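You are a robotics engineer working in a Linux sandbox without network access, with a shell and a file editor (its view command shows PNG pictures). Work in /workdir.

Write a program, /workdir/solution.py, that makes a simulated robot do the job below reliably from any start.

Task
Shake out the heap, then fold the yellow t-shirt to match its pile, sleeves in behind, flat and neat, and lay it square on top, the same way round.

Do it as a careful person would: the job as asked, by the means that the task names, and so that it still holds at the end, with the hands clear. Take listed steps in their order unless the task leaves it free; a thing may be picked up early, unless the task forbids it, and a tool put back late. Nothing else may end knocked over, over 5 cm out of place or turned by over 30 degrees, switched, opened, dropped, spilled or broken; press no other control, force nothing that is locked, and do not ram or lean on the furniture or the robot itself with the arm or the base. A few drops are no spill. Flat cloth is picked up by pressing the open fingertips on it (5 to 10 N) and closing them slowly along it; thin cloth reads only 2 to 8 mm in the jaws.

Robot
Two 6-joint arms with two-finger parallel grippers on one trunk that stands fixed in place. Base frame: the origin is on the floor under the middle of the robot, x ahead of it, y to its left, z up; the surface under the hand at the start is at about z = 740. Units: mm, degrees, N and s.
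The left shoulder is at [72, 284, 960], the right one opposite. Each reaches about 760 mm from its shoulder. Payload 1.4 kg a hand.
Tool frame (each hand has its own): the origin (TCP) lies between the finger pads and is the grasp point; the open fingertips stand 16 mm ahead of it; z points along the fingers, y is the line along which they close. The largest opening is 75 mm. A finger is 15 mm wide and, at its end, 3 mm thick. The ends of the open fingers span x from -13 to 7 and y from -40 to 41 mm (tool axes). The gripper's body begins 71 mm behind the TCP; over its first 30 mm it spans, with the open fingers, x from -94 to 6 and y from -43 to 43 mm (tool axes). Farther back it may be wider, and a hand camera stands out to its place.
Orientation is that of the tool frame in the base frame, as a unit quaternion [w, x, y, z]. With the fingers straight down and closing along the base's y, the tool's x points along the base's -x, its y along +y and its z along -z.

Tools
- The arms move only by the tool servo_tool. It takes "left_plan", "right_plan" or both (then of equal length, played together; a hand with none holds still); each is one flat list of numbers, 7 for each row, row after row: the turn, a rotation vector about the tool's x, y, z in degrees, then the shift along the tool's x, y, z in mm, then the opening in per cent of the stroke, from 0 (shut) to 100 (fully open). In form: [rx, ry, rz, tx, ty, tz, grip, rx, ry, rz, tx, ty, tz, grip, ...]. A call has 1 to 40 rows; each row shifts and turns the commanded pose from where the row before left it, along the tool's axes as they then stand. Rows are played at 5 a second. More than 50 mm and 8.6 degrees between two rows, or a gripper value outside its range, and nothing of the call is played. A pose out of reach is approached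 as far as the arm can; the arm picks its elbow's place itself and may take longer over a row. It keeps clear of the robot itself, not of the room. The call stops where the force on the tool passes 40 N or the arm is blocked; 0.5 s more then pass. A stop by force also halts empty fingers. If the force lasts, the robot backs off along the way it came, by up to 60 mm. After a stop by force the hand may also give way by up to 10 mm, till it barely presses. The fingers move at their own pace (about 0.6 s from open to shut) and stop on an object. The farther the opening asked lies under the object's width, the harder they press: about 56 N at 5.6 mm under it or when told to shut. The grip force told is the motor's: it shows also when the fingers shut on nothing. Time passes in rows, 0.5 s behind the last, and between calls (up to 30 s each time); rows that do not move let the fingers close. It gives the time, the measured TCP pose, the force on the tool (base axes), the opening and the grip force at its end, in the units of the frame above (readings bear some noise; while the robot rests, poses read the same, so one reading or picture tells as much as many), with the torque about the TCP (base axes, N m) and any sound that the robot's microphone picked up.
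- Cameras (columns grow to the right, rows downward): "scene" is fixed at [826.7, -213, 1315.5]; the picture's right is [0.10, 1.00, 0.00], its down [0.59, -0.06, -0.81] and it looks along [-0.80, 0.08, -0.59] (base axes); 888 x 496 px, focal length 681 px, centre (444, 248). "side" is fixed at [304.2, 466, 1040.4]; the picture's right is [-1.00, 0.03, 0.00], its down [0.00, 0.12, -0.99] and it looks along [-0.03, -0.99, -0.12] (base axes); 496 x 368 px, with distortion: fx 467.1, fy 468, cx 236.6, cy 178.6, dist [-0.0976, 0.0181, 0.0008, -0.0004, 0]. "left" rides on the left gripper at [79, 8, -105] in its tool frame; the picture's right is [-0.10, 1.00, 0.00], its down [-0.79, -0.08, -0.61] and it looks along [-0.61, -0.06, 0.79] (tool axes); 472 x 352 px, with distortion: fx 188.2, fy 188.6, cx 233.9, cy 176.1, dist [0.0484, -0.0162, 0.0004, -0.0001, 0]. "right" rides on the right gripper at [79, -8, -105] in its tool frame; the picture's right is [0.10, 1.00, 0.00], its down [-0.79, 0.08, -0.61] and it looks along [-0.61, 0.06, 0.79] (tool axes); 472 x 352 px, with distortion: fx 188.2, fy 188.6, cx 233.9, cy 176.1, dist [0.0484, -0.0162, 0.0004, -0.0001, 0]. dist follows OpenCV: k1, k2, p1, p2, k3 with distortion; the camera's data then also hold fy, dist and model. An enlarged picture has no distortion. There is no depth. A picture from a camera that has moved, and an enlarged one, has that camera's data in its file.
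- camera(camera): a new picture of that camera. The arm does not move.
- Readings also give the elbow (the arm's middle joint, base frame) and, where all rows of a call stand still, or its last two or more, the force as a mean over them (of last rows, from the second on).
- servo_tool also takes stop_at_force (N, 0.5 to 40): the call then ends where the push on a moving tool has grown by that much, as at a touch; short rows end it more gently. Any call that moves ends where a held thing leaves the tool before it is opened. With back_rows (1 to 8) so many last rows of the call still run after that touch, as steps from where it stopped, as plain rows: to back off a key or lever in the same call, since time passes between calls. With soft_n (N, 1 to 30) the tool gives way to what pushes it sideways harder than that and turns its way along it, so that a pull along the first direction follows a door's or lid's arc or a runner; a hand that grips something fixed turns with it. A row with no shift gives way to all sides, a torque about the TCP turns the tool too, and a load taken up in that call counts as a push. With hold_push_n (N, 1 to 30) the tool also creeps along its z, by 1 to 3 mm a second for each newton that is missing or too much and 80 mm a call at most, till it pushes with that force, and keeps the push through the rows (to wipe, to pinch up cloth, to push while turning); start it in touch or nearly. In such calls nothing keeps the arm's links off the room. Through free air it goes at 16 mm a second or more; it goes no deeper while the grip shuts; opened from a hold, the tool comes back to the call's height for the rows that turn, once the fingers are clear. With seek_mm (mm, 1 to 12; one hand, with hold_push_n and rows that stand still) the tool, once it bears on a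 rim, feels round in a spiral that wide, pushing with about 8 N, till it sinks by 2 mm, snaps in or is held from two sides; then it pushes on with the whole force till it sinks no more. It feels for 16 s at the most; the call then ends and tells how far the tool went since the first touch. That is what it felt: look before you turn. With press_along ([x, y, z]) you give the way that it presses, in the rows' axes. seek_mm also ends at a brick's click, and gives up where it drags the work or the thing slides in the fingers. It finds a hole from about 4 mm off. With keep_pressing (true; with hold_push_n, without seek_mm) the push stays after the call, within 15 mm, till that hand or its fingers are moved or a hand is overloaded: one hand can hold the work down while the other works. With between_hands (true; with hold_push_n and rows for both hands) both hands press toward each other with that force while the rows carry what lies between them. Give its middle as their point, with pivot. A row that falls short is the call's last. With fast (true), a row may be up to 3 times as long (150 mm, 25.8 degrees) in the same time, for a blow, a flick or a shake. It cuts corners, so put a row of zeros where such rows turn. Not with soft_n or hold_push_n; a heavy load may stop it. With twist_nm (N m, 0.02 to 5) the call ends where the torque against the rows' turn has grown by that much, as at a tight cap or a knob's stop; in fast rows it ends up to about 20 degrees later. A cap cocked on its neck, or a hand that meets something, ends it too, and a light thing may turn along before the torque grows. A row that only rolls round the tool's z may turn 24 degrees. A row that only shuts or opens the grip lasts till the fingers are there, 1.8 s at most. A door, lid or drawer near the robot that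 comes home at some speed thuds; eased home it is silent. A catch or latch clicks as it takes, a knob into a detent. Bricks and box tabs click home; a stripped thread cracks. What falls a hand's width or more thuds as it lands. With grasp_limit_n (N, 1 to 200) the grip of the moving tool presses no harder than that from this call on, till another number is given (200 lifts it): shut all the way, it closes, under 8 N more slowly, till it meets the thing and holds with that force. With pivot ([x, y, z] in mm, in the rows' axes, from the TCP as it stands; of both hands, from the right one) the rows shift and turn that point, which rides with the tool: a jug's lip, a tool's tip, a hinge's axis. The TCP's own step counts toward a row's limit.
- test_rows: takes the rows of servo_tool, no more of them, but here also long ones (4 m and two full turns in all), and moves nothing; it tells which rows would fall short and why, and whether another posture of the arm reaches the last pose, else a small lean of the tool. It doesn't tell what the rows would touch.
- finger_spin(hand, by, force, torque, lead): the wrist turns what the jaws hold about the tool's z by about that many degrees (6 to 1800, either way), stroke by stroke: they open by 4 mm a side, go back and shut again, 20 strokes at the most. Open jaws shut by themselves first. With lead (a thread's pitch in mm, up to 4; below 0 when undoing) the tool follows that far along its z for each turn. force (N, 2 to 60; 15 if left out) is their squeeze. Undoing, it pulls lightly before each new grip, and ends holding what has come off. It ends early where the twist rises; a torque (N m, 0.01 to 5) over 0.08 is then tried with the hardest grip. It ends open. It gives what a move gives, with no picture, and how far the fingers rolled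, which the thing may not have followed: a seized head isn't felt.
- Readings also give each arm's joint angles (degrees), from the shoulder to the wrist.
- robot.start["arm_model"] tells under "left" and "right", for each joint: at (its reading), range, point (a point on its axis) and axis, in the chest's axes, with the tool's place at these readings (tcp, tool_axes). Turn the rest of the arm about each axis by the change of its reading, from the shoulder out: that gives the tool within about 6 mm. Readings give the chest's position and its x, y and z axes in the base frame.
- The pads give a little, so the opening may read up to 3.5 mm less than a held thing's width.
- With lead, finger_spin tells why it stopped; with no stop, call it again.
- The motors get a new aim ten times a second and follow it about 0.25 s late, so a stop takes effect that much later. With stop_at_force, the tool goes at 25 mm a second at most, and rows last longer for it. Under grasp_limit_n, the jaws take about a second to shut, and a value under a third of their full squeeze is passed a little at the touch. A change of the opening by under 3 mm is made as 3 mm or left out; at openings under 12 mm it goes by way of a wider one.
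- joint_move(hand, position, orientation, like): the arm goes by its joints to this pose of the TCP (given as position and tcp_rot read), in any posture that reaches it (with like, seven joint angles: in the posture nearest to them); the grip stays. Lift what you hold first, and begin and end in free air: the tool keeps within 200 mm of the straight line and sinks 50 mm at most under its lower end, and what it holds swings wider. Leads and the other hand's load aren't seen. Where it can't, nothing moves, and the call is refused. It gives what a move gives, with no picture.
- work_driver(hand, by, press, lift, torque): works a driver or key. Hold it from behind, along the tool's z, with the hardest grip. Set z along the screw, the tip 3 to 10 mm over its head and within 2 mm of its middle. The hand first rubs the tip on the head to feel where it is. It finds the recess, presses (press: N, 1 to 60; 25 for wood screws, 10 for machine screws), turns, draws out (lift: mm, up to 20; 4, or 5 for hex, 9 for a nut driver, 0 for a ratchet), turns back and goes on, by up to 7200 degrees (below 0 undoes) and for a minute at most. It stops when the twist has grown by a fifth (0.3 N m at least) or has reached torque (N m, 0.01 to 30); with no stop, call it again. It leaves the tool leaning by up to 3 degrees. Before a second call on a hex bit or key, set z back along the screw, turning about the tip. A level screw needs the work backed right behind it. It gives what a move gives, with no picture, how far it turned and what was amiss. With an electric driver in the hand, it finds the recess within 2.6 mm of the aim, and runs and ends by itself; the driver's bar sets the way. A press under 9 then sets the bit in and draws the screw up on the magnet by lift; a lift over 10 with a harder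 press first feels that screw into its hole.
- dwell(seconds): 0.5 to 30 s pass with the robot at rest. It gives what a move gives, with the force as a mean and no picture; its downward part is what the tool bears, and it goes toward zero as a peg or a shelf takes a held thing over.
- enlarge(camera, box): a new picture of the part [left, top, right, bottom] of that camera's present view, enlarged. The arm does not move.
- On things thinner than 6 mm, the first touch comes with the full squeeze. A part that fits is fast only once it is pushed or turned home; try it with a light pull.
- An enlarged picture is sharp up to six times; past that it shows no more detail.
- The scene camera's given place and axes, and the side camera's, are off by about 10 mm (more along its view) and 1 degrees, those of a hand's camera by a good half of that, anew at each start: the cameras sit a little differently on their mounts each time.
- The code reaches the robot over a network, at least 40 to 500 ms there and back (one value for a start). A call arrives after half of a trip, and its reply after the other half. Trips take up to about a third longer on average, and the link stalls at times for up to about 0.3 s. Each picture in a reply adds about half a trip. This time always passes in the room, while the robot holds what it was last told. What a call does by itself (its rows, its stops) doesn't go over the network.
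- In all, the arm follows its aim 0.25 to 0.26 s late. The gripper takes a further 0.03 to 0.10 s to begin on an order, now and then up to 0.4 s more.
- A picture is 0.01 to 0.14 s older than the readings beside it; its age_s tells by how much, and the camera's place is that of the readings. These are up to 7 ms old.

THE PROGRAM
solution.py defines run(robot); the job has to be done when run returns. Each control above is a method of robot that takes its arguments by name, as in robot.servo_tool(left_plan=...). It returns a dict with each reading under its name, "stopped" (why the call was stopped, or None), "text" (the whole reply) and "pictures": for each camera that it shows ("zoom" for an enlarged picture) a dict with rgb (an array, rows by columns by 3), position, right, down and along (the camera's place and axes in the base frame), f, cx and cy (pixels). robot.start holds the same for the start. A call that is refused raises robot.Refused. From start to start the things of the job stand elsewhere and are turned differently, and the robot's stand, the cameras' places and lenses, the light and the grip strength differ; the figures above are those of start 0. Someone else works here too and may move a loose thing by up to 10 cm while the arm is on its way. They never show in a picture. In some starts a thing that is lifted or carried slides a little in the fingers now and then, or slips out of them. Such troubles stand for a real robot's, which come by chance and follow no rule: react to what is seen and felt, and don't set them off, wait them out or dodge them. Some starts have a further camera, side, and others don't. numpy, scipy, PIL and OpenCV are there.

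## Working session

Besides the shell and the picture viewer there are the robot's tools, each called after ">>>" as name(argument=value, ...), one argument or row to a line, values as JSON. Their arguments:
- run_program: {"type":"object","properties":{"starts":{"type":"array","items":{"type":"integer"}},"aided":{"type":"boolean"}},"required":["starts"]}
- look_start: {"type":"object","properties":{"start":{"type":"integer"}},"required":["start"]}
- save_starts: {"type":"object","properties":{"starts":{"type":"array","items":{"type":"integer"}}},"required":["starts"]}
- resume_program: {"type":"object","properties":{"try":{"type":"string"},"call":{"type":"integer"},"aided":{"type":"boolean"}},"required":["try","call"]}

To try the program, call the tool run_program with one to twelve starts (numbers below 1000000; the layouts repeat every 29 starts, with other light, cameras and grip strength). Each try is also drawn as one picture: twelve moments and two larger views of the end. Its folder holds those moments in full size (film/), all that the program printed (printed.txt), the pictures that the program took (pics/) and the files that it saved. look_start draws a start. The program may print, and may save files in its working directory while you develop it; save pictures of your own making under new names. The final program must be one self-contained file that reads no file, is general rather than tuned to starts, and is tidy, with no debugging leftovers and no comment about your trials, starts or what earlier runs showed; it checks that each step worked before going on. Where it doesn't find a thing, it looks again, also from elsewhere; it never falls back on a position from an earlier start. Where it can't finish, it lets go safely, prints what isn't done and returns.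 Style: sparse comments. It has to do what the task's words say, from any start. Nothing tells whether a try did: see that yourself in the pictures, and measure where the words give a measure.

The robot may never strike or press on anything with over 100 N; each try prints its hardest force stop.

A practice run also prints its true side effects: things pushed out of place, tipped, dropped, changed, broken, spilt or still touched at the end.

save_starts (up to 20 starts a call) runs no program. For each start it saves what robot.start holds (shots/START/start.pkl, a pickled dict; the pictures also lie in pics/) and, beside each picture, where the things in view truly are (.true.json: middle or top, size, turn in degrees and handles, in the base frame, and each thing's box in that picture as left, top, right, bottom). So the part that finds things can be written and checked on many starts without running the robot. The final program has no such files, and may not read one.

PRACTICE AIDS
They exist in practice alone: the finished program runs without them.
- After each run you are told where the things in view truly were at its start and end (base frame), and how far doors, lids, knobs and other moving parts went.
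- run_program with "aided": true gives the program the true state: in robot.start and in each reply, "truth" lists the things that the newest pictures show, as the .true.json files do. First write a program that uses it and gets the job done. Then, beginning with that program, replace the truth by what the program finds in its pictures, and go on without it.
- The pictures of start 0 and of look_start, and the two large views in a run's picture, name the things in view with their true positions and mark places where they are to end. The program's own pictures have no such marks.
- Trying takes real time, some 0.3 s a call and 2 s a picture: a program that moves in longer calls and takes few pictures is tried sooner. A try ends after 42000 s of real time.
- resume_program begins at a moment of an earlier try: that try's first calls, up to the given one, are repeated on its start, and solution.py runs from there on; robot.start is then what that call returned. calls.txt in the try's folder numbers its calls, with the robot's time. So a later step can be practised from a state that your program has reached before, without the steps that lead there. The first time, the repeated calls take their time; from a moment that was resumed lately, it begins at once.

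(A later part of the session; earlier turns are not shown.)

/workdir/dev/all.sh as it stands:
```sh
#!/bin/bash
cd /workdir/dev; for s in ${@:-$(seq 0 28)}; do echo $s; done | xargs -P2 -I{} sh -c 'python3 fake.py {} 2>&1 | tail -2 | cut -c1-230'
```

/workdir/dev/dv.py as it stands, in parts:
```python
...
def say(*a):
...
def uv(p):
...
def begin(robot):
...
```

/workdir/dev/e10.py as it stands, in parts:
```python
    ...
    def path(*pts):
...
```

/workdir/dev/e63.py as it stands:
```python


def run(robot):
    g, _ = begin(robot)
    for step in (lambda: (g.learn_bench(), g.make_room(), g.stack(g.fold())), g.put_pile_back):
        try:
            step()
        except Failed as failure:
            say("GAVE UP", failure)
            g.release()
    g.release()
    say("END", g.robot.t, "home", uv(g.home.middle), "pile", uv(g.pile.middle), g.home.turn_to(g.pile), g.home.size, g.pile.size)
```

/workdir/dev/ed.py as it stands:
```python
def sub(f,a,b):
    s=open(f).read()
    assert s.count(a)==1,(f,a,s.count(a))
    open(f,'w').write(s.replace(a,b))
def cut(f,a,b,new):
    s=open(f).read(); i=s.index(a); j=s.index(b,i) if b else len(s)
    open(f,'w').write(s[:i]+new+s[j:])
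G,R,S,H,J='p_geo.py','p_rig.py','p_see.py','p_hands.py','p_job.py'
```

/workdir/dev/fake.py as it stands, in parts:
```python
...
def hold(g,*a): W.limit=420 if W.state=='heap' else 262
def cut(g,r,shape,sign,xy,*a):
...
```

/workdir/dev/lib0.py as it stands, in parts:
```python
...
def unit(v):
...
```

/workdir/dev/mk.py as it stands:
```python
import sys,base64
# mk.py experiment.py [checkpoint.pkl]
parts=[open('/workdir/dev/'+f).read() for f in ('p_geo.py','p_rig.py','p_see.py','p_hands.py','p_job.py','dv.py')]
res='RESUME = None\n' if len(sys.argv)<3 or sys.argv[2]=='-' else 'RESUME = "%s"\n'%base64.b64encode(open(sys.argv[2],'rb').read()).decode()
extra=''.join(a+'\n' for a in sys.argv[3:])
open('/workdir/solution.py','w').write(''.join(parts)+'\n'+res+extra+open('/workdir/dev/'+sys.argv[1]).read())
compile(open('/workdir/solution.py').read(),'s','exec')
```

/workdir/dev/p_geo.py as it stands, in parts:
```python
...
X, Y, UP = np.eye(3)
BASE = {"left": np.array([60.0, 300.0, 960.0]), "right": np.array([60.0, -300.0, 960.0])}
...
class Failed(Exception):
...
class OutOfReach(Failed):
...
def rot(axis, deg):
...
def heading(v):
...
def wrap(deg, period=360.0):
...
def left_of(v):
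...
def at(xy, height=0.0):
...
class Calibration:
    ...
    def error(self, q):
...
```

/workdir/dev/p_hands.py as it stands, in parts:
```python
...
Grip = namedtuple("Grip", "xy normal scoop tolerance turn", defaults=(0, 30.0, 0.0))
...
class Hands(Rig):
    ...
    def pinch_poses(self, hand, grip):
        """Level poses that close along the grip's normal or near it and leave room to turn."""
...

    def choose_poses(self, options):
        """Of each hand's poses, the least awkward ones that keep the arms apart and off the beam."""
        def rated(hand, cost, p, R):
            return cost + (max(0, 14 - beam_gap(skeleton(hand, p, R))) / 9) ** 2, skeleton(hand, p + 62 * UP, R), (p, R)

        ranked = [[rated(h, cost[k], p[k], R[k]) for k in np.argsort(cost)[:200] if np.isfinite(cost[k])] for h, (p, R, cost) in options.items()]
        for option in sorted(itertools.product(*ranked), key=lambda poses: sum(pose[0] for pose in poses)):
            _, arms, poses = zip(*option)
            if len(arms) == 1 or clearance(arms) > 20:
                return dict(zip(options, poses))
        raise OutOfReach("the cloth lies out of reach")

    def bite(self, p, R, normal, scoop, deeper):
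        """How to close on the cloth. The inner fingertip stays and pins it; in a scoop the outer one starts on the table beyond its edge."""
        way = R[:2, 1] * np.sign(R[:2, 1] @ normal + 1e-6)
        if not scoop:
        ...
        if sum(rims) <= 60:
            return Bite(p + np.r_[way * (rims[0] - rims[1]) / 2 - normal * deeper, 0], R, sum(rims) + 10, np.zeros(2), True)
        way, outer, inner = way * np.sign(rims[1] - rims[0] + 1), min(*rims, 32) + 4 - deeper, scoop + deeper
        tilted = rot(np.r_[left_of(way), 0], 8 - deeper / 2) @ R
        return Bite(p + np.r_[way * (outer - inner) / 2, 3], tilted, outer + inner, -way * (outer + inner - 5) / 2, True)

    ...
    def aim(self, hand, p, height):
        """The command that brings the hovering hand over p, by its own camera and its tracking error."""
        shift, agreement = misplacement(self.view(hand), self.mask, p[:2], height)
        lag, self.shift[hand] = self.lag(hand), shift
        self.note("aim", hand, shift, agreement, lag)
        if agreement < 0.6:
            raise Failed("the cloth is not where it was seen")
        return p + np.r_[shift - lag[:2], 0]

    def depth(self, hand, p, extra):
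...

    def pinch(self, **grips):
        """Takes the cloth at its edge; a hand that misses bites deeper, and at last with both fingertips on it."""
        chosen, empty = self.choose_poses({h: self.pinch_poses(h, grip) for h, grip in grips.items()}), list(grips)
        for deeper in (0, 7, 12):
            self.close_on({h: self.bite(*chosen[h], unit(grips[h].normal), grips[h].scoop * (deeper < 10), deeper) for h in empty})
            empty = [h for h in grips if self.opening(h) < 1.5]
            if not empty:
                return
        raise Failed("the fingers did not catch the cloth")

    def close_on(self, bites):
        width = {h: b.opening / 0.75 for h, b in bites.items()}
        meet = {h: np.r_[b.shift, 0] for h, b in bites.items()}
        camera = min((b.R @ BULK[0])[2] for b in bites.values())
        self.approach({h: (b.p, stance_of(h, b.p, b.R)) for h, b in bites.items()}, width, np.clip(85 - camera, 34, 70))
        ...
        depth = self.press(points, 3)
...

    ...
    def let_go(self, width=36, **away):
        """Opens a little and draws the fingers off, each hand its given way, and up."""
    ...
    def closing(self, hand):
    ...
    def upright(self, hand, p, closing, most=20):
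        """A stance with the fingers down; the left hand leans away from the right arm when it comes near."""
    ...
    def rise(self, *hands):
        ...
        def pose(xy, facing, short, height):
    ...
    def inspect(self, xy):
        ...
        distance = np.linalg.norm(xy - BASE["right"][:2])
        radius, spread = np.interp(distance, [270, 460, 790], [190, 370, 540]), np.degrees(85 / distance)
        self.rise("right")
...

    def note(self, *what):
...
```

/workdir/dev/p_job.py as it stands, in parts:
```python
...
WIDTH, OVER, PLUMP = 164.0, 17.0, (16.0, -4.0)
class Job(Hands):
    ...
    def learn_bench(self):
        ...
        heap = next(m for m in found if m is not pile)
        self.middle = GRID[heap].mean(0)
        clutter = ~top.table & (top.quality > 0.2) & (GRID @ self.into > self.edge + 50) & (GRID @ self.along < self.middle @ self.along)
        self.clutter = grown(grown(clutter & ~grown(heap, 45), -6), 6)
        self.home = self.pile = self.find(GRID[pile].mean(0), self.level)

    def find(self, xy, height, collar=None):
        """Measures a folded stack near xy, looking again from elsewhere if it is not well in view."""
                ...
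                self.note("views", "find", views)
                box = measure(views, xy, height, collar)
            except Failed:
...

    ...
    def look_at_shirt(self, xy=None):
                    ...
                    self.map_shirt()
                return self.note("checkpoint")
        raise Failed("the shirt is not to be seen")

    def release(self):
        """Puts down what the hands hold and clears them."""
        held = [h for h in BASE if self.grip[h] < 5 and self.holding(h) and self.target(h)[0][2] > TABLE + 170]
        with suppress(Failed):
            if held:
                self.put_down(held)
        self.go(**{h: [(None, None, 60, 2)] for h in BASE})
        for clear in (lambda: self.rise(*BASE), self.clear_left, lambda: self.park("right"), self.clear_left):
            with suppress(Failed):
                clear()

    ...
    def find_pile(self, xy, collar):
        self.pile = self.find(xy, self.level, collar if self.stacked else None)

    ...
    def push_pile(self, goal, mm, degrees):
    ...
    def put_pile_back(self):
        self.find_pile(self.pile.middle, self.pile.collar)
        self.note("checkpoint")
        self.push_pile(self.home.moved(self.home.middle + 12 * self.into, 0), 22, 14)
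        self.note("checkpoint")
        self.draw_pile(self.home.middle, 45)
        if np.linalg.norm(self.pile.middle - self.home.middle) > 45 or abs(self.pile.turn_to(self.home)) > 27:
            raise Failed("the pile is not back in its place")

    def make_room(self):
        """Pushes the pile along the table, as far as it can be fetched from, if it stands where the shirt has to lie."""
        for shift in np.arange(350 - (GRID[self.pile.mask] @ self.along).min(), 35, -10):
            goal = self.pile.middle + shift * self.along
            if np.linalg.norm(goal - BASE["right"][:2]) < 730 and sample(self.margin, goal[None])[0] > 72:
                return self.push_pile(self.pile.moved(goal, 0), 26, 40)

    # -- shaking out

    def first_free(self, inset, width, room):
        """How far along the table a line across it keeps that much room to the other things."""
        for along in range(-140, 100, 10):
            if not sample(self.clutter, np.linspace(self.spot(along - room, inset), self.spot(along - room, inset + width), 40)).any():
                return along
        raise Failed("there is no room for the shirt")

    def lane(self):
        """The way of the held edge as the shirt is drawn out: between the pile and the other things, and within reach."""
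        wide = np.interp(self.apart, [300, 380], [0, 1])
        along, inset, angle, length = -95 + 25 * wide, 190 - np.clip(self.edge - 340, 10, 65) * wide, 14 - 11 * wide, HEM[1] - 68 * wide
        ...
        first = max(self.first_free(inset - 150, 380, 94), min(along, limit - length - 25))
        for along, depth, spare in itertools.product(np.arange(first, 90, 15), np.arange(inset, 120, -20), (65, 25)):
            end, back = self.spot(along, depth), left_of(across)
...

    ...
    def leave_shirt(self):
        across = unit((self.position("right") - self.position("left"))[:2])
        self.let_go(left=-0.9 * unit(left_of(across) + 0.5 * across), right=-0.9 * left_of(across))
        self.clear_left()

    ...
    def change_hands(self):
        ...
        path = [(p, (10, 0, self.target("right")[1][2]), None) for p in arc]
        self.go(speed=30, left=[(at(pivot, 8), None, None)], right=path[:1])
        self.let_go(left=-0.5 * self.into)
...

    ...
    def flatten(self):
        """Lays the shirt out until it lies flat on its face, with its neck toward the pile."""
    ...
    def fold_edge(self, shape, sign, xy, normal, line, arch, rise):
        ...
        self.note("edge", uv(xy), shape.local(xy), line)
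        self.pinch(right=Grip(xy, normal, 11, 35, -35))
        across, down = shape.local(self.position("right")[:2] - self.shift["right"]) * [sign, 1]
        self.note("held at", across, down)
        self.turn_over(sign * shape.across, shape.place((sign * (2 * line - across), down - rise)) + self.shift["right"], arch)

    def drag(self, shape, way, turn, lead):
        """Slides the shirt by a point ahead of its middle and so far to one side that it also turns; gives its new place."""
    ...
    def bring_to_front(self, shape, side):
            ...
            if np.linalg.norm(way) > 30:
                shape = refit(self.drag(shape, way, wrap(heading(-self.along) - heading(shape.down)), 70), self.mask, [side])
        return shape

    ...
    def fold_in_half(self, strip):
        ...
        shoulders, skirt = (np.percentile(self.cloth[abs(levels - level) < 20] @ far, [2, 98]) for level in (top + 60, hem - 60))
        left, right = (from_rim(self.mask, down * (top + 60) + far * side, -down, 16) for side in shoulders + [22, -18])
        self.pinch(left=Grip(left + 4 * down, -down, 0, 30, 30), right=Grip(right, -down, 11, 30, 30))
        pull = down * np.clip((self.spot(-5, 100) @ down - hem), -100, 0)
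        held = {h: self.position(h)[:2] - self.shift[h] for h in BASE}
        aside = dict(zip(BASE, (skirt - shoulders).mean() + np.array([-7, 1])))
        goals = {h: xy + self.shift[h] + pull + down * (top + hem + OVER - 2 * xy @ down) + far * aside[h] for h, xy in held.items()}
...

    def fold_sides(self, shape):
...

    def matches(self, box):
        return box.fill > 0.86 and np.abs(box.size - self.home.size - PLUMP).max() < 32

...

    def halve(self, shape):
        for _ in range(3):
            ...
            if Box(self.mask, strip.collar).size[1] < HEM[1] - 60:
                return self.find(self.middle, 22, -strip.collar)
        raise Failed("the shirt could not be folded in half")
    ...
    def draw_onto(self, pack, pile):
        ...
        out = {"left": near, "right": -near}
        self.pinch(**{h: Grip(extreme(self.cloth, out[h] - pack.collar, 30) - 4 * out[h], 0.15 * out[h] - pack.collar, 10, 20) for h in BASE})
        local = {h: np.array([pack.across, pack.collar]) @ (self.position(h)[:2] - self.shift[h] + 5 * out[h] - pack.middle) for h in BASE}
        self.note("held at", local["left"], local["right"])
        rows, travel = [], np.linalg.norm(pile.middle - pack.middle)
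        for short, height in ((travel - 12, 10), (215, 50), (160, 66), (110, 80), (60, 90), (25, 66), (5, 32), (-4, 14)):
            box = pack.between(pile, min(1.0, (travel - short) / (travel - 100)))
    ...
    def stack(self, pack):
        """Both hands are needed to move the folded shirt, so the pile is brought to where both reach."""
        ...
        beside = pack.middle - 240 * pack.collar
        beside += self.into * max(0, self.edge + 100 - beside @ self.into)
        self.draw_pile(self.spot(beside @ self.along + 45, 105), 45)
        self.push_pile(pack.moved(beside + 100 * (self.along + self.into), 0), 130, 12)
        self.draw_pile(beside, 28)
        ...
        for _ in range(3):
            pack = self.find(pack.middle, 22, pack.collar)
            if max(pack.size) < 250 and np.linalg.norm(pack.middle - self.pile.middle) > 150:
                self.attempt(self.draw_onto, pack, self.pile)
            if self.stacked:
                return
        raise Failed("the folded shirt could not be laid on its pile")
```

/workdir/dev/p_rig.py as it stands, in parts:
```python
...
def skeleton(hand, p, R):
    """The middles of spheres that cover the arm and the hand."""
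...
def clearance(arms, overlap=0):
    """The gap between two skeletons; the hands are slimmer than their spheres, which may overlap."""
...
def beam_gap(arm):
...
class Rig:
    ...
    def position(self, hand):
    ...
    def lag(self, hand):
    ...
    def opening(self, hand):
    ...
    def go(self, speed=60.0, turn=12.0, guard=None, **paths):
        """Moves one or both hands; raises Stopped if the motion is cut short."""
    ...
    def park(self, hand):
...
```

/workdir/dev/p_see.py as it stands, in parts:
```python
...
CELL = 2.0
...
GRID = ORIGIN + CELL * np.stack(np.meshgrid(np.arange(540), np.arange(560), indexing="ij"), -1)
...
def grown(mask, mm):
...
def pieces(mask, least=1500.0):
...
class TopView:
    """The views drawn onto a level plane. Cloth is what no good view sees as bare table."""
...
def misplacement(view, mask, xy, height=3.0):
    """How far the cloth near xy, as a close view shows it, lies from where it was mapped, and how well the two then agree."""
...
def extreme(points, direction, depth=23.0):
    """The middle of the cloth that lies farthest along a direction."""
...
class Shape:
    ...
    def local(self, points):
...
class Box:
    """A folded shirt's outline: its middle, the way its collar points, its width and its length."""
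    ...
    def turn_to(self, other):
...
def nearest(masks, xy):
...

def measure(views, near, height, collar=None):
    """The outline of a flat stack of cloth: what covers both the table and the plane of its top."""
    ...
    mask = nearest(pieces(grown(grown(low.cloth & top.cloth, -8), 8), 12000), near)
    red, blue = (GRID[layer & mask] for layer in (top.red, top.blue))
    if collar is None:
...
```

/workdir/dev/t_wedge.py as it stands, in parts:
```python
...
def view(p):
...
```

```bash
cd /workdir/dev; python3 - <<'E'
from ed import *
sub(H,'np.degrees(85 / distance)','np.degrees(58 / distance)')
cut(H,'    def choose_poses(','    def bite(','''    def choose_poses(self, options, wish=20):
        """Of each hand's poses, the least awkward ones that keep the arms off the beam and apart, if they can by as much as wished."""
        def rated(hand, cost, p, R):
            return cost + (max(0, 14 - beam_gap(skeleton(hand, p, R))) / 9) ** 2, skeleton(hand, p + 62 * UP, R), (p, R)

        ranked = [[rated(h, cost[k], p[k], R[k]) for k in np.argsort(cost)[:200] if np.isfinite(cost[k])] for h, (p, R, cost) in options.items()]
        best, least = None, np.inf
        for option in sorted(itertools.product(*ranked), key=lambda poses: sum(pose[0] for pose in poses)):
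            costs, arms, poses = zip(*option)
            if sum(costs) >= least:
                break
            room = clearance(arms) if len(arms) > 1 else np.inf
            cost = sum(costs) + (max(0, wish - room) / 16) ** 2
            if room > 20 and cost < least:
                best, least = dict(zip(options, poses)), cost
        if best is None:
            raise OutOfReach("the cloth lies out of reach")
        return best

''')
sub(H,'''        way, outer, inner = way * np.sign(rims[1] - rims[0] + 1), min(*rims, 32) + 4 - deeper, scoop + deeper
        tilted = rot(np.r_[left_of(way), 0], 8 - deeper / 2) @ R
''','''        way, rim = (way, rims[0]) if rims[0] <= rims[1] + 25 * way @ normal else (-way, rims[1])
        outer, inner = min(rim, 32) + 4 - deeper, scoop + deeper
        tilted = rot(np.r_[left_of(way), 0], min(8, 13.5 - inner / 2)) @ R
''')
sub(H,'''        """The command that brings the hovering hand over p, by its own camera and its tracking error."""
        shift, agreement = misplacement(self.view(hand), self.mask, p[:2], height)
        lag, self.shift[hand] = self.lag(hand), shift
        self.note("aim", hand, shift, agreement, lag)
        if agreement < 0.6:
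            raise Failed("the cloth is not where it was seen")
        return p + np.r_[shift - lag[:2], 0]
''','''        """The command that brings the hovering hand over p, by its own camera and its tracking error."""
        self.shift[hand], agreement = misplacement(self.view(hand), self.mask, p[:2], height)
        self.note("aim", hand, uv(self.shift[hand]), agreement, self.lag(hand))
        if agreement < 0.6:
            raise Failed("the cloth is not where it was seen")
        return p + np.r_[self.shift[hand] - self.lag(hand)[:2], 0]
''')
cut(H,'    def pinch(','    def close_on(','''    def pinch(self, **grips):
        """Takes the cloth at its edge and tells which mapped points the hands hold. A hand that misses bites deeper."""
        chosen, empty = self.choose_poses({h: self.pinch_poses(h, grip) for h, grip in grips.items()}, 40), list(grips)
        for deeper in (0, 7, 12):
            self.close_on({h: self.bite(*chosen[h], unit(grips[h].normal), grips[h].scoop * (deeper < 10), deeper) for h in empty})
            if not deeper:
                untouched = dict(self.shift)
            empty = [h for h in grips if self.opening(h) < 1.5]
            if not empty:
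                held, self.shift = {h: self.position(h)[:2] - self.shift[h] for h in grips}, untouched
                return held
        raise Failed("the fingers did not catch the cloth")

''')
sub(J,'''        self.pinch(right=Grip(xy, normal, 11, 35, -35))
        across, down = shape.local(self.position("right")[:2] - self.shift["right"]) * [sign, 1]
''','''        across, down = shape.local(self.pinch(right=Grip(xy, normal, 11, 35, -35))["right"]) * [sign, 1]
''')
sub(J,'''-down, 16) for side in shoulders + [22, -18])
        self.pinch(left=Grip(left + 4 * down, -down, 0, 30, 30), right=Grip(right, -down, 11, 30, 30))
''','''-down, 13) for side in shoulders + [20, -15])
        held = self.pinch(left=Grip(left + 8 * down, -down, 0, 30, 30), right=Grip(right, -down, 18, 30, 30))
''')
sub(J,'''        held = {h: self.position(h)[:2] - self.shift[h] for h in BASE}
        aside = dict(zip(BASE, (skirt - shoulders).mean() + np.array([-7, 1])))''','''        aside = dict(zip(BASE, (skirt - shoulders).mean() + np.array([-7, 4])))''')
sub(J,'''        self.pinch(**{h: Grip(extreme(self.cloth, out[h]''','''        held = self.pinch(**{h: Grip(extreme(self.cloth, out[h]''')
sub(J,'(self.position(h)[:2] - self.shift[h] + 5 * out[h] - pack.middle)','(held[h] + 5 * out[h] - pack.middle)')
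sub(J,'(25, 66), (5, 32), (-4, 14))','(22, 66), (1, 32), (-8, 14))')
# find
cut(S,'def measure(','    red, blue = (GRID[layer','''def measure(views, near, height, collar, other):
    """The outline of a flat stack of cloth: what covers both the table and the plane of its top, less the other cloth if they touch."""
    low, top = TopView(views, 0.2 * height), TopView(views, 0.8 * height)
    for cloth in (low.cloth & top.cloth, low.cloth & top.cloth & ~grown(other, 6)):
        mask = nearest(pieces(grown(grown(cloth, -8), 8), 12000), near)
        if mask.sum() * CELL ** 2 < 50000:
            break
''')
sub(J,'''        self.middle = GRID[heap].mean(0)
''','''        self.mask, self.middle = heap, GRID[heap].mean(0)
''')
sub(J,'''        self.home = self.pile = self.find(GRID[pile].mean(0), self.level)

    def find(self, xy, height, collar=None):''','''        self.find_pile(GRID[pile].mean(0), None)
        self.home = self.pile

    def find(self, xy, height, collar, other):''')
sub(J,'measure(views, xy, height, collar)','measure(views, xy, height, collar, other)')
sub(J,'self.find(xy, self.level, collar if self.stacked else None)','self.find(xy, self.level, collar if self.stacked else None, self.mask & (not self.stacked))')
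sub(J,'self.find(self.middle, 22, -strip.collar)','self.find(self.middle, 22, -strip.collar, self.pile.mask)')
sub(J,'self.find(pack.middle, 22, pack.collar)','self.find(pack.middle, 22, pack.collar, self.pile.mask)')
sub(J,'''        beside += self.into * max(0, self.edge + 100 - beside @ self.into)
''','''        beside += self.into * max(0, self.edge + 100 - beside @ self.into)
        beside += self.along * (240 - (pack.middle - beside) @ pack.collar)
''')
sub(J,'self.drag(shape, way, wrap(heading(-self.along) - heading(shape.down)), 70)','self.drag(shape, way, 0.75 * wrap(heading(-self.along) - heading(shape.down) - 2), 70)')
sub(J,'np.arange(inset, 120, -20), (65, 25))','[inset, inset + 18, *np.arange(inset - 20, 120, -20)], (65, 25))')
sub(J,'''        self.let_go(left=-0.9 * unit(left_of(across) + 0.5 * across), right=-0.9 * left_of(across))''','''        self.let_go(left=np.interp(self.apart, [310, 380], [-0.9, 0]) * unit(left_of(across) + 0.5 * across), right=-0.9 * left_of(across))''')
sub(J,'left=[(at(pivot, 8), None, None)], right=path[:1])','left=[(at(pivot, 8), self.upright("left", pivot, self.closing("left")), None)], right=path[:1])')
E
grep -n "measure(\|\.find(" *.py | grep -v "^p_\|^e[0-9]" | head; grep -n "def \|Job\.\|Hands\." fake.py | head -40
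```

```text
gate.py:11:    b=measure(vs,np.array(t['centre'][:2]),22,T(-1,0))
t_c56.py:16:        lv=print_height(V,P); b=measure(V,P,41)
t_meas.py:8:    b=measure(V,np.array(t['centre'][:2]),h,np.array([1.,0]))
t_red2.py:11:            b=measure(D['views'],np.array(t['centre'][:2]),22,T(-1,0)); print(d[14:],len(b.red),b.size.round(),round(b.fill,2),end=' ; ')
t_st.py:8:            b=measure(d['views'],P,h,k); s+=' | %s %3.0f %s'%(uv(b.middle-P).round().astype(int),wrap(heading(b.collar)-heading(k)),b.size.round().astype(int))
9:    def __init__(s,n):
19:    def reply(s):
27:    def servo_tool(s,fast=False,**kw):
39:    def joint_move(s,**kw): return s.reply()
40:    def test_rows(s,**kw): return dict(text='every row is in reach')
41:    def dwell(s,seconds): s.t+=seconds; return s.reply()
42:    def camera(s,camera):
48:    def enlarge(s,camera,box):
53:    def setup(w,n,truth):
58:    def floor(w,p):
60:    def render(w,pic,hand):
68:        def flower(x,y):
88:def after(name,f,before=None):
90:    def new(g,*a,**k):
94:def lane(g,r,*a): W.lane=[(r[k]['left'][0]+r[k]['right'][0])[:2]/2 for k in (0,-1)]
95:def laid(g,r,*a):
99:def hold(g,*a): W.limit=420 if W.state=='heap' else 262
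100:def cut(g,r,shape,sign,xy,*a):
104:def twisted(g,r,*a): W.A=False
105:def slid(g,r,start,goal,closing,turn,*a):
108:def halved(g,r,*a): W.state,W.shape='pack',S.Shape(W.shape.place((0,390)),-W.shape.down)
109:def drawn(g,r,start,goal,*a): W.pile=S.Shape(W.pile.neck+goal-start,W.pile.down)
110:def onto(g,r,*a): W.state='gone'
111:def shunted(g,r,points):
114:def best(pile,*a):
119:def swap(g,*a): W.A=False; W.state='long'; W.shape=S.Shape(g.spot(150,70),g.along)
120:def swapped(g,*a): W.state='heap'
122:def _cal(c,v):
```

```bash
cd /workdir/dev; python3 - <<'E'
from ed import *
sub(J,'heading(shape.down) - 2), 70)','heading(shape.down) - 3), 70)')
cut(J,'    def matches(','    def halve(','''    def matches(self, pack):
        """Whether the folded shirt is square, as large as those on the pile, and shows its print in the middle."""
        centred = len(pack.red) > 80 and np.linalg.norm(pack.red.mean(0) - pack.middle) < 23
        self.note("pack", pack.fill, pack.size - self.home.size - PLUMP, len(pack.red), uv(pack.red.mean(0) - pack.middle))
        return centred and pack.fill > 0.9 and np.abs(pack.size - self.home.size - PLUMP).max() < 25

    def fold(self):
        """Folds the shirt, and begins anew while it does not match the pile."""
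        for rounds_left in (3, 2, 1, 0):
            shape = self.flatten()
            with suppress(Failed):
                shape = self.fold_sides(shape)
                strip = Box(self.mask, shape.down)
                if rounds_left and (strip.fill < 0.92 or abs(strip.size - self.home.size - PLUMP)[0] > 27):
                    continue
                pack = self.halve(shape)
                if self.matches(pack) or not rounds_left:
                    return pack
        raise Failed("the shirt could not be folded")

''')
sub(J,'''        self.find_pile(self.pile.middle, self.pile.collar)
        self.note("checkpoint")
        self.push_pile(self.home''','''        self.note("checkpoint")
        self.push_pile(self.home''')
sub(J,'''            if self.stacked:
                return
        raise Failed("the folded shirt could not be laid on its pile")
''','''            self.find_pile(self.pile.middle, self.pile.collar)
            if self.stacked:
                break
        if not self.stacked or (self.pile.size - self.home.size - PLUMP).max() > 35:
            raise Failed("the folded shirt does not lie square on its pile")

    def fold_and_stack(self):
        self.learn_bench()
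        self.make_room()
        self.stack(self.fold())

    def work(self):
        for step in (self.fold_and_stack, self.put_pile_back):
            try:
                step()
            except (Failed, self.robot.Refused) as failure:
                self.note("GAVE UP", failure)
                print("Not done:", failure)
                self.release()
            if self.home is None:
                return
        self.release()


def run(robot):
    Job(robot).work()
''')
sub(J,'''        self.go(**{h: [(None, None, 60, 2)] for h in BASE})
        for clear in (lambda: self.rise(*BASE), self.clear_left, lambda: self.park("right"), self.clear_left):
''','''        with suppress(Failed):
            self.go(**{h: [(None, None, 60, 2)] for h in BASE})
        for clear in (lambda: self.rise(*BASE), self.clear_left, lambda: self.park("right"), self.clear_left):
''')
open('e63.py','w').write('''

def run(robot):
    g, _ = begin(robot)
    g.work()
    say("END", g.robot.t, "home", uv(g.home.middle), "pile", uv(g.pile.middle), g.home.turn_to(g.pile), g.home.size, g.pile.size)
''')
E
python3 mk.py e63.py && ./all.sh 2>&1 | cut -c1-170 | tail -40; grep -l "CLOSE\|GAVE\|FAILED" /tmp/fake*/log.txt; grep -h -B6 " half " /tmp/fake{0,1,5,6,21}/log.txt | grep pressed | cut -c1-140
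```

```text
Not done: the shirt could not be laid out flat
start 0 ['GAVE UP the shirt could not be laid out flat', 'END 756.6 home [474. 641.] pile [474. 641.] 0.0 [181. 197.] [181. 197.]'] pushes 0 slides 13
start 3 ['END 314.79999999999984 home [510. 548.] pile [498. 558.] -0.4212799072265625 [177. 197.] [151. 179.]'] pushes 4 slides 1
start 4 ['END 338.7999999999998 home [481. 589.] pile [478. 602.] -1.0117340087890625 [170. 205.] [152. 179.]'] pushes 6 slides 1
start 5 ['END 322.5999999999999 home [456. 605.] pile [450. 611.] 2.231178283691378 [177. 197.] [151. 179.]'] pushes 4 slides 2
start 6 ['END 332.59999999999997 home [414. 669.] pile [410. 676.] 2.443025588989201 [176. 194.] [150. 179.]'] pushes 3 slides 1
start 7 ['END 339.1999999999999 home [476. 634.] pile [470. 643.] 0.21917343139648438 [180. 194.] [150. 180.]'] pushes 3 slides 1
start 8 ['END 308.1999999999998 home [510. 532.] pile [499. 541.] -2.42633056640625 [176. 199.] [153. 179.]'] pushes 4 slides 1
start 9 ['END 340.5999999999998 home [475. 639.] pile [469. 643.] 2.1747417449951456 [180. 194.] [151. 180.]'] pushes 3 slides 1
start 10 ['END 344.99999999999994 home [395. 595.] pile [376. 601.] 1.6615486145019531 [171. 199.] [151. 179.]'] pushes 4 slides 1
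start 12 ['END 312.39999999999986 home [455. 511.] pile [445. 517.] -0.08150100708007812 [174. 196.] [151. 179.]'] pushes 4 slides 1
Not done: the shirt could not be laid out flat
start 11 ['GAVE UP the shirt could not be laid out flat', 'END 755.2 home [474. 602.] pile [474. 602.] 0.0 [181. 197.] [181. 197.]'] pushes 0 slides 13
start 13 ['END 313.5999999999998 home [446. 635.] pile [444. 642.] -2.359165191650419 [176. 194.] [154. 179.]'] pushes 4 slides 1
Not done: the shirt could not be laid out flat
start 14 ['GAVE UP the shirt could not be laid out flat', 'END 756.0 home [474. 602.] pile [474. 602.] 0.0 [181. 197.] [181. 197.]'] pushes 0 slides 13
Not done: the shirt could not be laid out flat
start 15 ['GAVE UP the shirt could not be laid out flat', 'END 756.4000000000001 home [474. 602.] pile [474. 602.] 0.0 [181. 197.] [181. 197.]'] pushes 0 slides 13
Not done: the shirt could not be laid out flat
start 16 ['GAVE UP the shirt could not be laid out flat', 'END 748.5999999999998 home [474. 602.] pile [474. 602.] 0.0 [181. 197.] [181. 197.]'] pushes 0 slides 13
Not done: the shirt could not be laid out flat
start 17 ['GAVE UP the shirt could not be laid out flat', 'END 719.4 home [474. 602.] pile [474. 602.] 0.0 [181. 197.] [181. 197.]'] pushes 0 slides 13
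start 19 ['END 362.19999999999993 home [378. 697.] pile [378. 702.] -3.478595733642578 [170. 203.] [153. 179.]'] pushes 4 slides 2
Not done: the shirt could not be laid out flat
start 18 ['GAVE UP the shirt could not be laid out flat', 'END 756.0 home [474. 602.] pile [474. 602.] 0.0 [181. 197.] [181. 197.]'] pushes 0 slides 13
start 21 ['END 356.19999999999976 home [339. 661.] pile [333. 664.] -3.1798286437987997 [172. 198.] [151. 180.]'] pushes 5 slides 1
Not done: the shirt could not be laid out flat
start 20 ['GAVE UP the shirt could not be laid out flat', 'END 719.4 home [474. 602.] pile [474. 602.] 0.0 [181. 197.] [181. 197.]'] pushes 0 slides 13
Not done: the shirt could not be laid out flat
start 22 ['GAVE UP the shirt could not be laid out flat', 'END 756.0 home [474. 602.] pile [474. 602.] 0.0 [181. 197.] [181. 197.]'] pushes 0 slides 13
Not done: the shirt could not be laid out flat
start 23 ['GAVE UP the shirt could not be laid out flat', 'END 756.2 home [474. 602.] pile [474. 602.] 0.0 [181. 197.] [181. 197.]'] pushes 0 slides 13
Not done: the shirt could not be laid out flat
start 24 ['GAVE UP the shirt could not be laid out flat', 'END 719.4 home [474. 602.] pile [474. 602.] 0.0 [181. 197.] [181. 197.]'] pushes 0 slides 13
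Not done: the shirt could not be laid out flat
start 25 ['GAVE UP the shirt could not be laid out flat', 'END 755.4000000000001 home [474. 602.] pile [474. 602.] 0.0 [181. 197.] [181. 197.]'] pushes 0 slides 13
start 27 ['END 344.59999999999974 home [446. 577.] pile [442. 588.] -0.2639312744140625 [171. 200.] [151. 179.]'] pushes 4 slides 1
start 28 ['END 307.39999999999975 home [488. 516.] pile [478. 524.] -3.3246498107910156 [176. 195.] [150. 178.]'] pushes 4 slides 1
Not done: the shirt could not be laid out flat
start 26 ['GAVE UP the shirt could not be laid out flat', 'END 748.5999999999998 home [474. 602.] pile [474. 602.] 0.0 [181. 197.] [181. 197.]'] pushes 0 slides 13
/tmp/fake0/log.txt
/tmp/fake11/log.txt
/tmp/fake14/log.txt
/tmp/fake15/log.txt
/tmp/fake16/log.txt
/tmp/fake17/log.txt
/tmp/fake18/log.txt
/tmp/fake20/log.txt
/tmp/fake22/log.txt
/tmp/fake23/log.txt
/tmp/fake24/log.txt
/tmp/fake25/log.txt
/tmp/fake26/log.txt
pressed  #203 t=225.6 l uv [288. 402. 742.] err [ 0.  0. 21.] F [ 0.  0. 21.] open 26.0 st [24. -4.  8.]
pressed  #203 t=225.6 r uv [276. 547. 742.] err [ 0. -0. 17.] F [ 0.  0. 15.] open 38.0 st [  5.  17. 108.]
pressed  #175 t=186.4 l uv [330. 402. 741.] err [-0. -0. 19.] F [ 0.  0. 22.] open 26.0 st [ 38. -13.  16.]
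pressed  #175 t=186.4 r uv [318. 536. 742.] err [ 0.  0. 17.] F [ 0.  0. 18.] open 54.0 st [ 23. -12.  17.]
pressed  #186 t=198.4 l uv [278. 496. 741.] err [ 0.  0. 21.] F [ 0.  0. 27.] open 26.0 st [ 47. -11.  10.]
pressed  #186 t=198.4 r uv [268. 634. 742.] err [-0. -0. 17.] F [ 0.  0. 19.] open 54.0 st [ 28. -12.  13.]
pressed  #200 t=220.4 l uv [254. 453. 741.] err [ 0.  0. 19.] F [ 0.  0. 25.] open 26.0 st [ 47. -11.  10.]
pressed  #200 t=220.4 r uv [242. 590. 742.] err [-0. -0. 17.] F [ 0.  0. 17.] open 54.0 st [ 17. -10.  18.]
pressed  #209 t=233.2 l uv [264. 446. 741.] err [-0. -0. 19.] F [ 0.  0. 25.] open 26.0 st [ 47. -10.   9.]
pressed  #209 t=233.2 r uv [256. 584. 742.] err [ 0.  0. 17.] F [ 0.  0. 17.] open 54.0 st [18. -9. 18.]
```

```bash
cd /workdir/dev; grep -E "pack|box|drag|side" /tmp/fake0/log.txt | head -20; grep -h pack /tmp/fake{1,3,5,6}/log.txt; sed -n 52,125p fake.py
```

```text
    box [474. 641.] theta 91 [181. 197.] fill 0.99
    side -1.0 1897 461 -20.73 [214. 190. 139. 139.] [316. 634.] [-97. -25.]
    side -1.0 1756 0 -20.73 [208. 187. 117.  91.] [316. 632.] [-97. -25.]
    side -1.0 0 0 -9633.4 [90. 88. 87. 86.] [316. 634.] [-97. -26.]
    drag [  -7. -123.] 8.82
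    side 1.0 1950 554 -183.59 [217. 192. 143. 144.] [309. 481.] [-99. -11.]
    side 1.0 1900 0 -228.72 [215. 192. 122.  99.] [309. 481.] [-99. -11.]
    side 1.0 0 0 -9633.4 [92. 92. 93. 93.] [309. 481.] [-99. -11.]
    box [111. 462.] theta 6 [180. 380.] fill 0.99
    box [ 14. 449.] theta 186 [172. 186.] fill 1.01
    pack 1.01 [-25.  -6.] 255 [-17.  -2.]
    pack 1.0 [-20.  -6.] 248 [-17.  -2.]
    pack 1.01 [-21.  -7.] 255 [-17.  -2.]
    pack 1.0 [-21.  -6.] 245 [-16.  -3.]
    pack 1.0 [-21.  -4.] 253 [-17.  -3.]
    limit=0
    def setup(w,n,truth):
        w.du,w.dv=S.STAND[n]; w.A=n in (0,6,7,9,10,11,14,15,16,18,19,21,22,23,25,26,27)
        t=max([t for t in truth if 'folded' in t['name']] or [pickle.load(open('/workdir/dev/piles.pkl','rb')).get(n) or dict(centre=[*S.T(470,600),770],yaw=-135)],key=lambda t:t['centre'][2])
        w.pile=S.Shape(t['centre'][:2],S.toward(t['yaw']+90))
        w.state='heap'; w.shape=S.Shape(S.T(112+w.du,455+w.dv),(1,0)); w.cut=[230,230]; w.cor=[0,0]; w.up=False
    def floor(w,p):
        return 772 if (abs(w.pile.local(p[:2]))<(62,78)).all() else 742
    def render(w,pic,hand):
        v=S.View(pic,hand); h,wd=352,472
        px=np.mgrid[0:h:2,0:wd:2][::-1].reshape(2,-1).T+.5
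        P=v.on_plane(px,0); u,vv=(P[:,0]+P[:,1])/2**.5-w.du,(P[:,0]-P[:,1])/2**.5-w.dv
        im=np.tile([170,130,100],(len(P),1)); im[vv>870]=200
        im[(vv>350)&(vv<870)&(u<610)&(u>-450)]=(105,138,123)
        im[(np.hypot(u+190,vv-470)<35)|((u<-170)&(vv>530)&(vv<830))]=(170,130,100)
        Y=(200,190,130)
        def flower(x,y):
            im[np.hypot(x,y)<19]=(210,70,50); im[np.hypot(abs(x)-36,y-10)<13]=(110,105,170)
        x,y=w.shape.local(v.on_plane(px,4)).T
        if w.state=='heap':
            im[np.hypot(x,y)<85]=Y
            if not w.A: im[np.hypot(x+40,y+40)<12]=(210,70,50)
        elif w.state=='long': im[np.hypot(x*3,y)<190]=Y
        elif w.state=='pack':
            im[(abs(x)<90)&(y>0)&(y<195)]=Y; flower(x,y-80)
        elif w.state in('flat','flop'):
            m=S.sample(w.shape.area(),v.on_plane(px,4))>.5
            m&=(x<w.cut[0])&(-x<w.cut[1])&(x<140+w.cor[0]*(170-y)+(y<170)*99)&(-x<140+w.cor[1]*(170-y)+(y<170)*99)
            if w.state=='flop': m&=y>110
            im[m]=Y
            if w.up: flower(x,y-135)
        for z in (0,20,41):
            x,y=w.pile.local(v.on_plane(px,z)).T; im[(abs(x)<80)&(abs(y)<95)]=Y
        flower(x,15-y)
        return S.cv2.resize(im.reshape(h//2,wd//2,3).astype(np.uint8),(wd,h))
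W=World()
def after(name,f,before=None):
    old=getattr(S.Job,name)
    def new(g,*a,**k):
        if before: before(g,*a)
        r=old(g,*a,**k); f(g,r,*a); return r
    setattr(S.Job,name,new)
def lane(g,r,*a): W.lane=[(r[k]['left'][0]+r[k]['right'][0])[:2]/2 for k in (0,-1)]
def laid(g,r,*a):
    start,end=W.lane; way=S.unit(end-start); W.limit=0
    if W.state=='heap': W.state,W.up,W.shape='flop',W.A,S.Shape(end+way*110,-way)
    else: W.state,W.up,W.shape='flat',False,S.Shape(end-way*378,way)
def hold(g,*a): W.limit=420 if W.state=='heap' else 262
def cut(g,r,shape,sign,xy,*a):
    k=int(sign*shape.across@W.shape.across<0)
    if shape.local(xy)[1]>250: W.cor[k]=.27
    else: W.cut[k]=90
def twisted(g,r,*a): W.A=False
def slid(g,r,start,goal,closing,turn,*a):
    R=S.rot(S.UP,turn)[:2,:2]
    W.shape=S.Shape(goal+R@(W.shape.neck-start),R@W.shape.down)
def halved(g,r,*a): W.state,W.shape='pack',S.Shape(W.shape.place((0,390)),-W.shape.down)
def drawn(g,r,start,goal,*a): W.pile=S.Shape(W.pile.neck+goal-start,W.pile.down)
def onto(g,r,*a): W.state='gone'
def shunted(g,r,points):
    z,c,_,_=S.pushed(S.as_complex(W.pile.neck),S.as_complex(W.pile.down),(160,190),*W.push); W.pile=S.Shape(S.as_point(z),S.as_point(c))
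oldbest=S.best_push
def best(pile,*a):
    W.push=oldbest(pile,*a); return W.push
S.best_push=best
for n,f in dict(lane=lane,fold_edge=cut,slide=slid,fold_in_half=halved,draw=drawn,draw_onto=onto,shunt=shunted).items(): after(n,f)
after('shake_and_lay',laid,hold)
def swap(g,*a): W.A=False; W.state='long'; W.shape=S.Shape(g.spot(150,70),g.along)
def swapped(g,*a): W.state='heap'
after('change_hands',swapped,swap)
def _cal(c,v):
    for k in c.values(): k.clear=np.ones((352,472),bool); k.colour=np.log(np.array([109/142,142/127.]))
    for w in v: c[w.hand].correct(w)
    return 0.0
```

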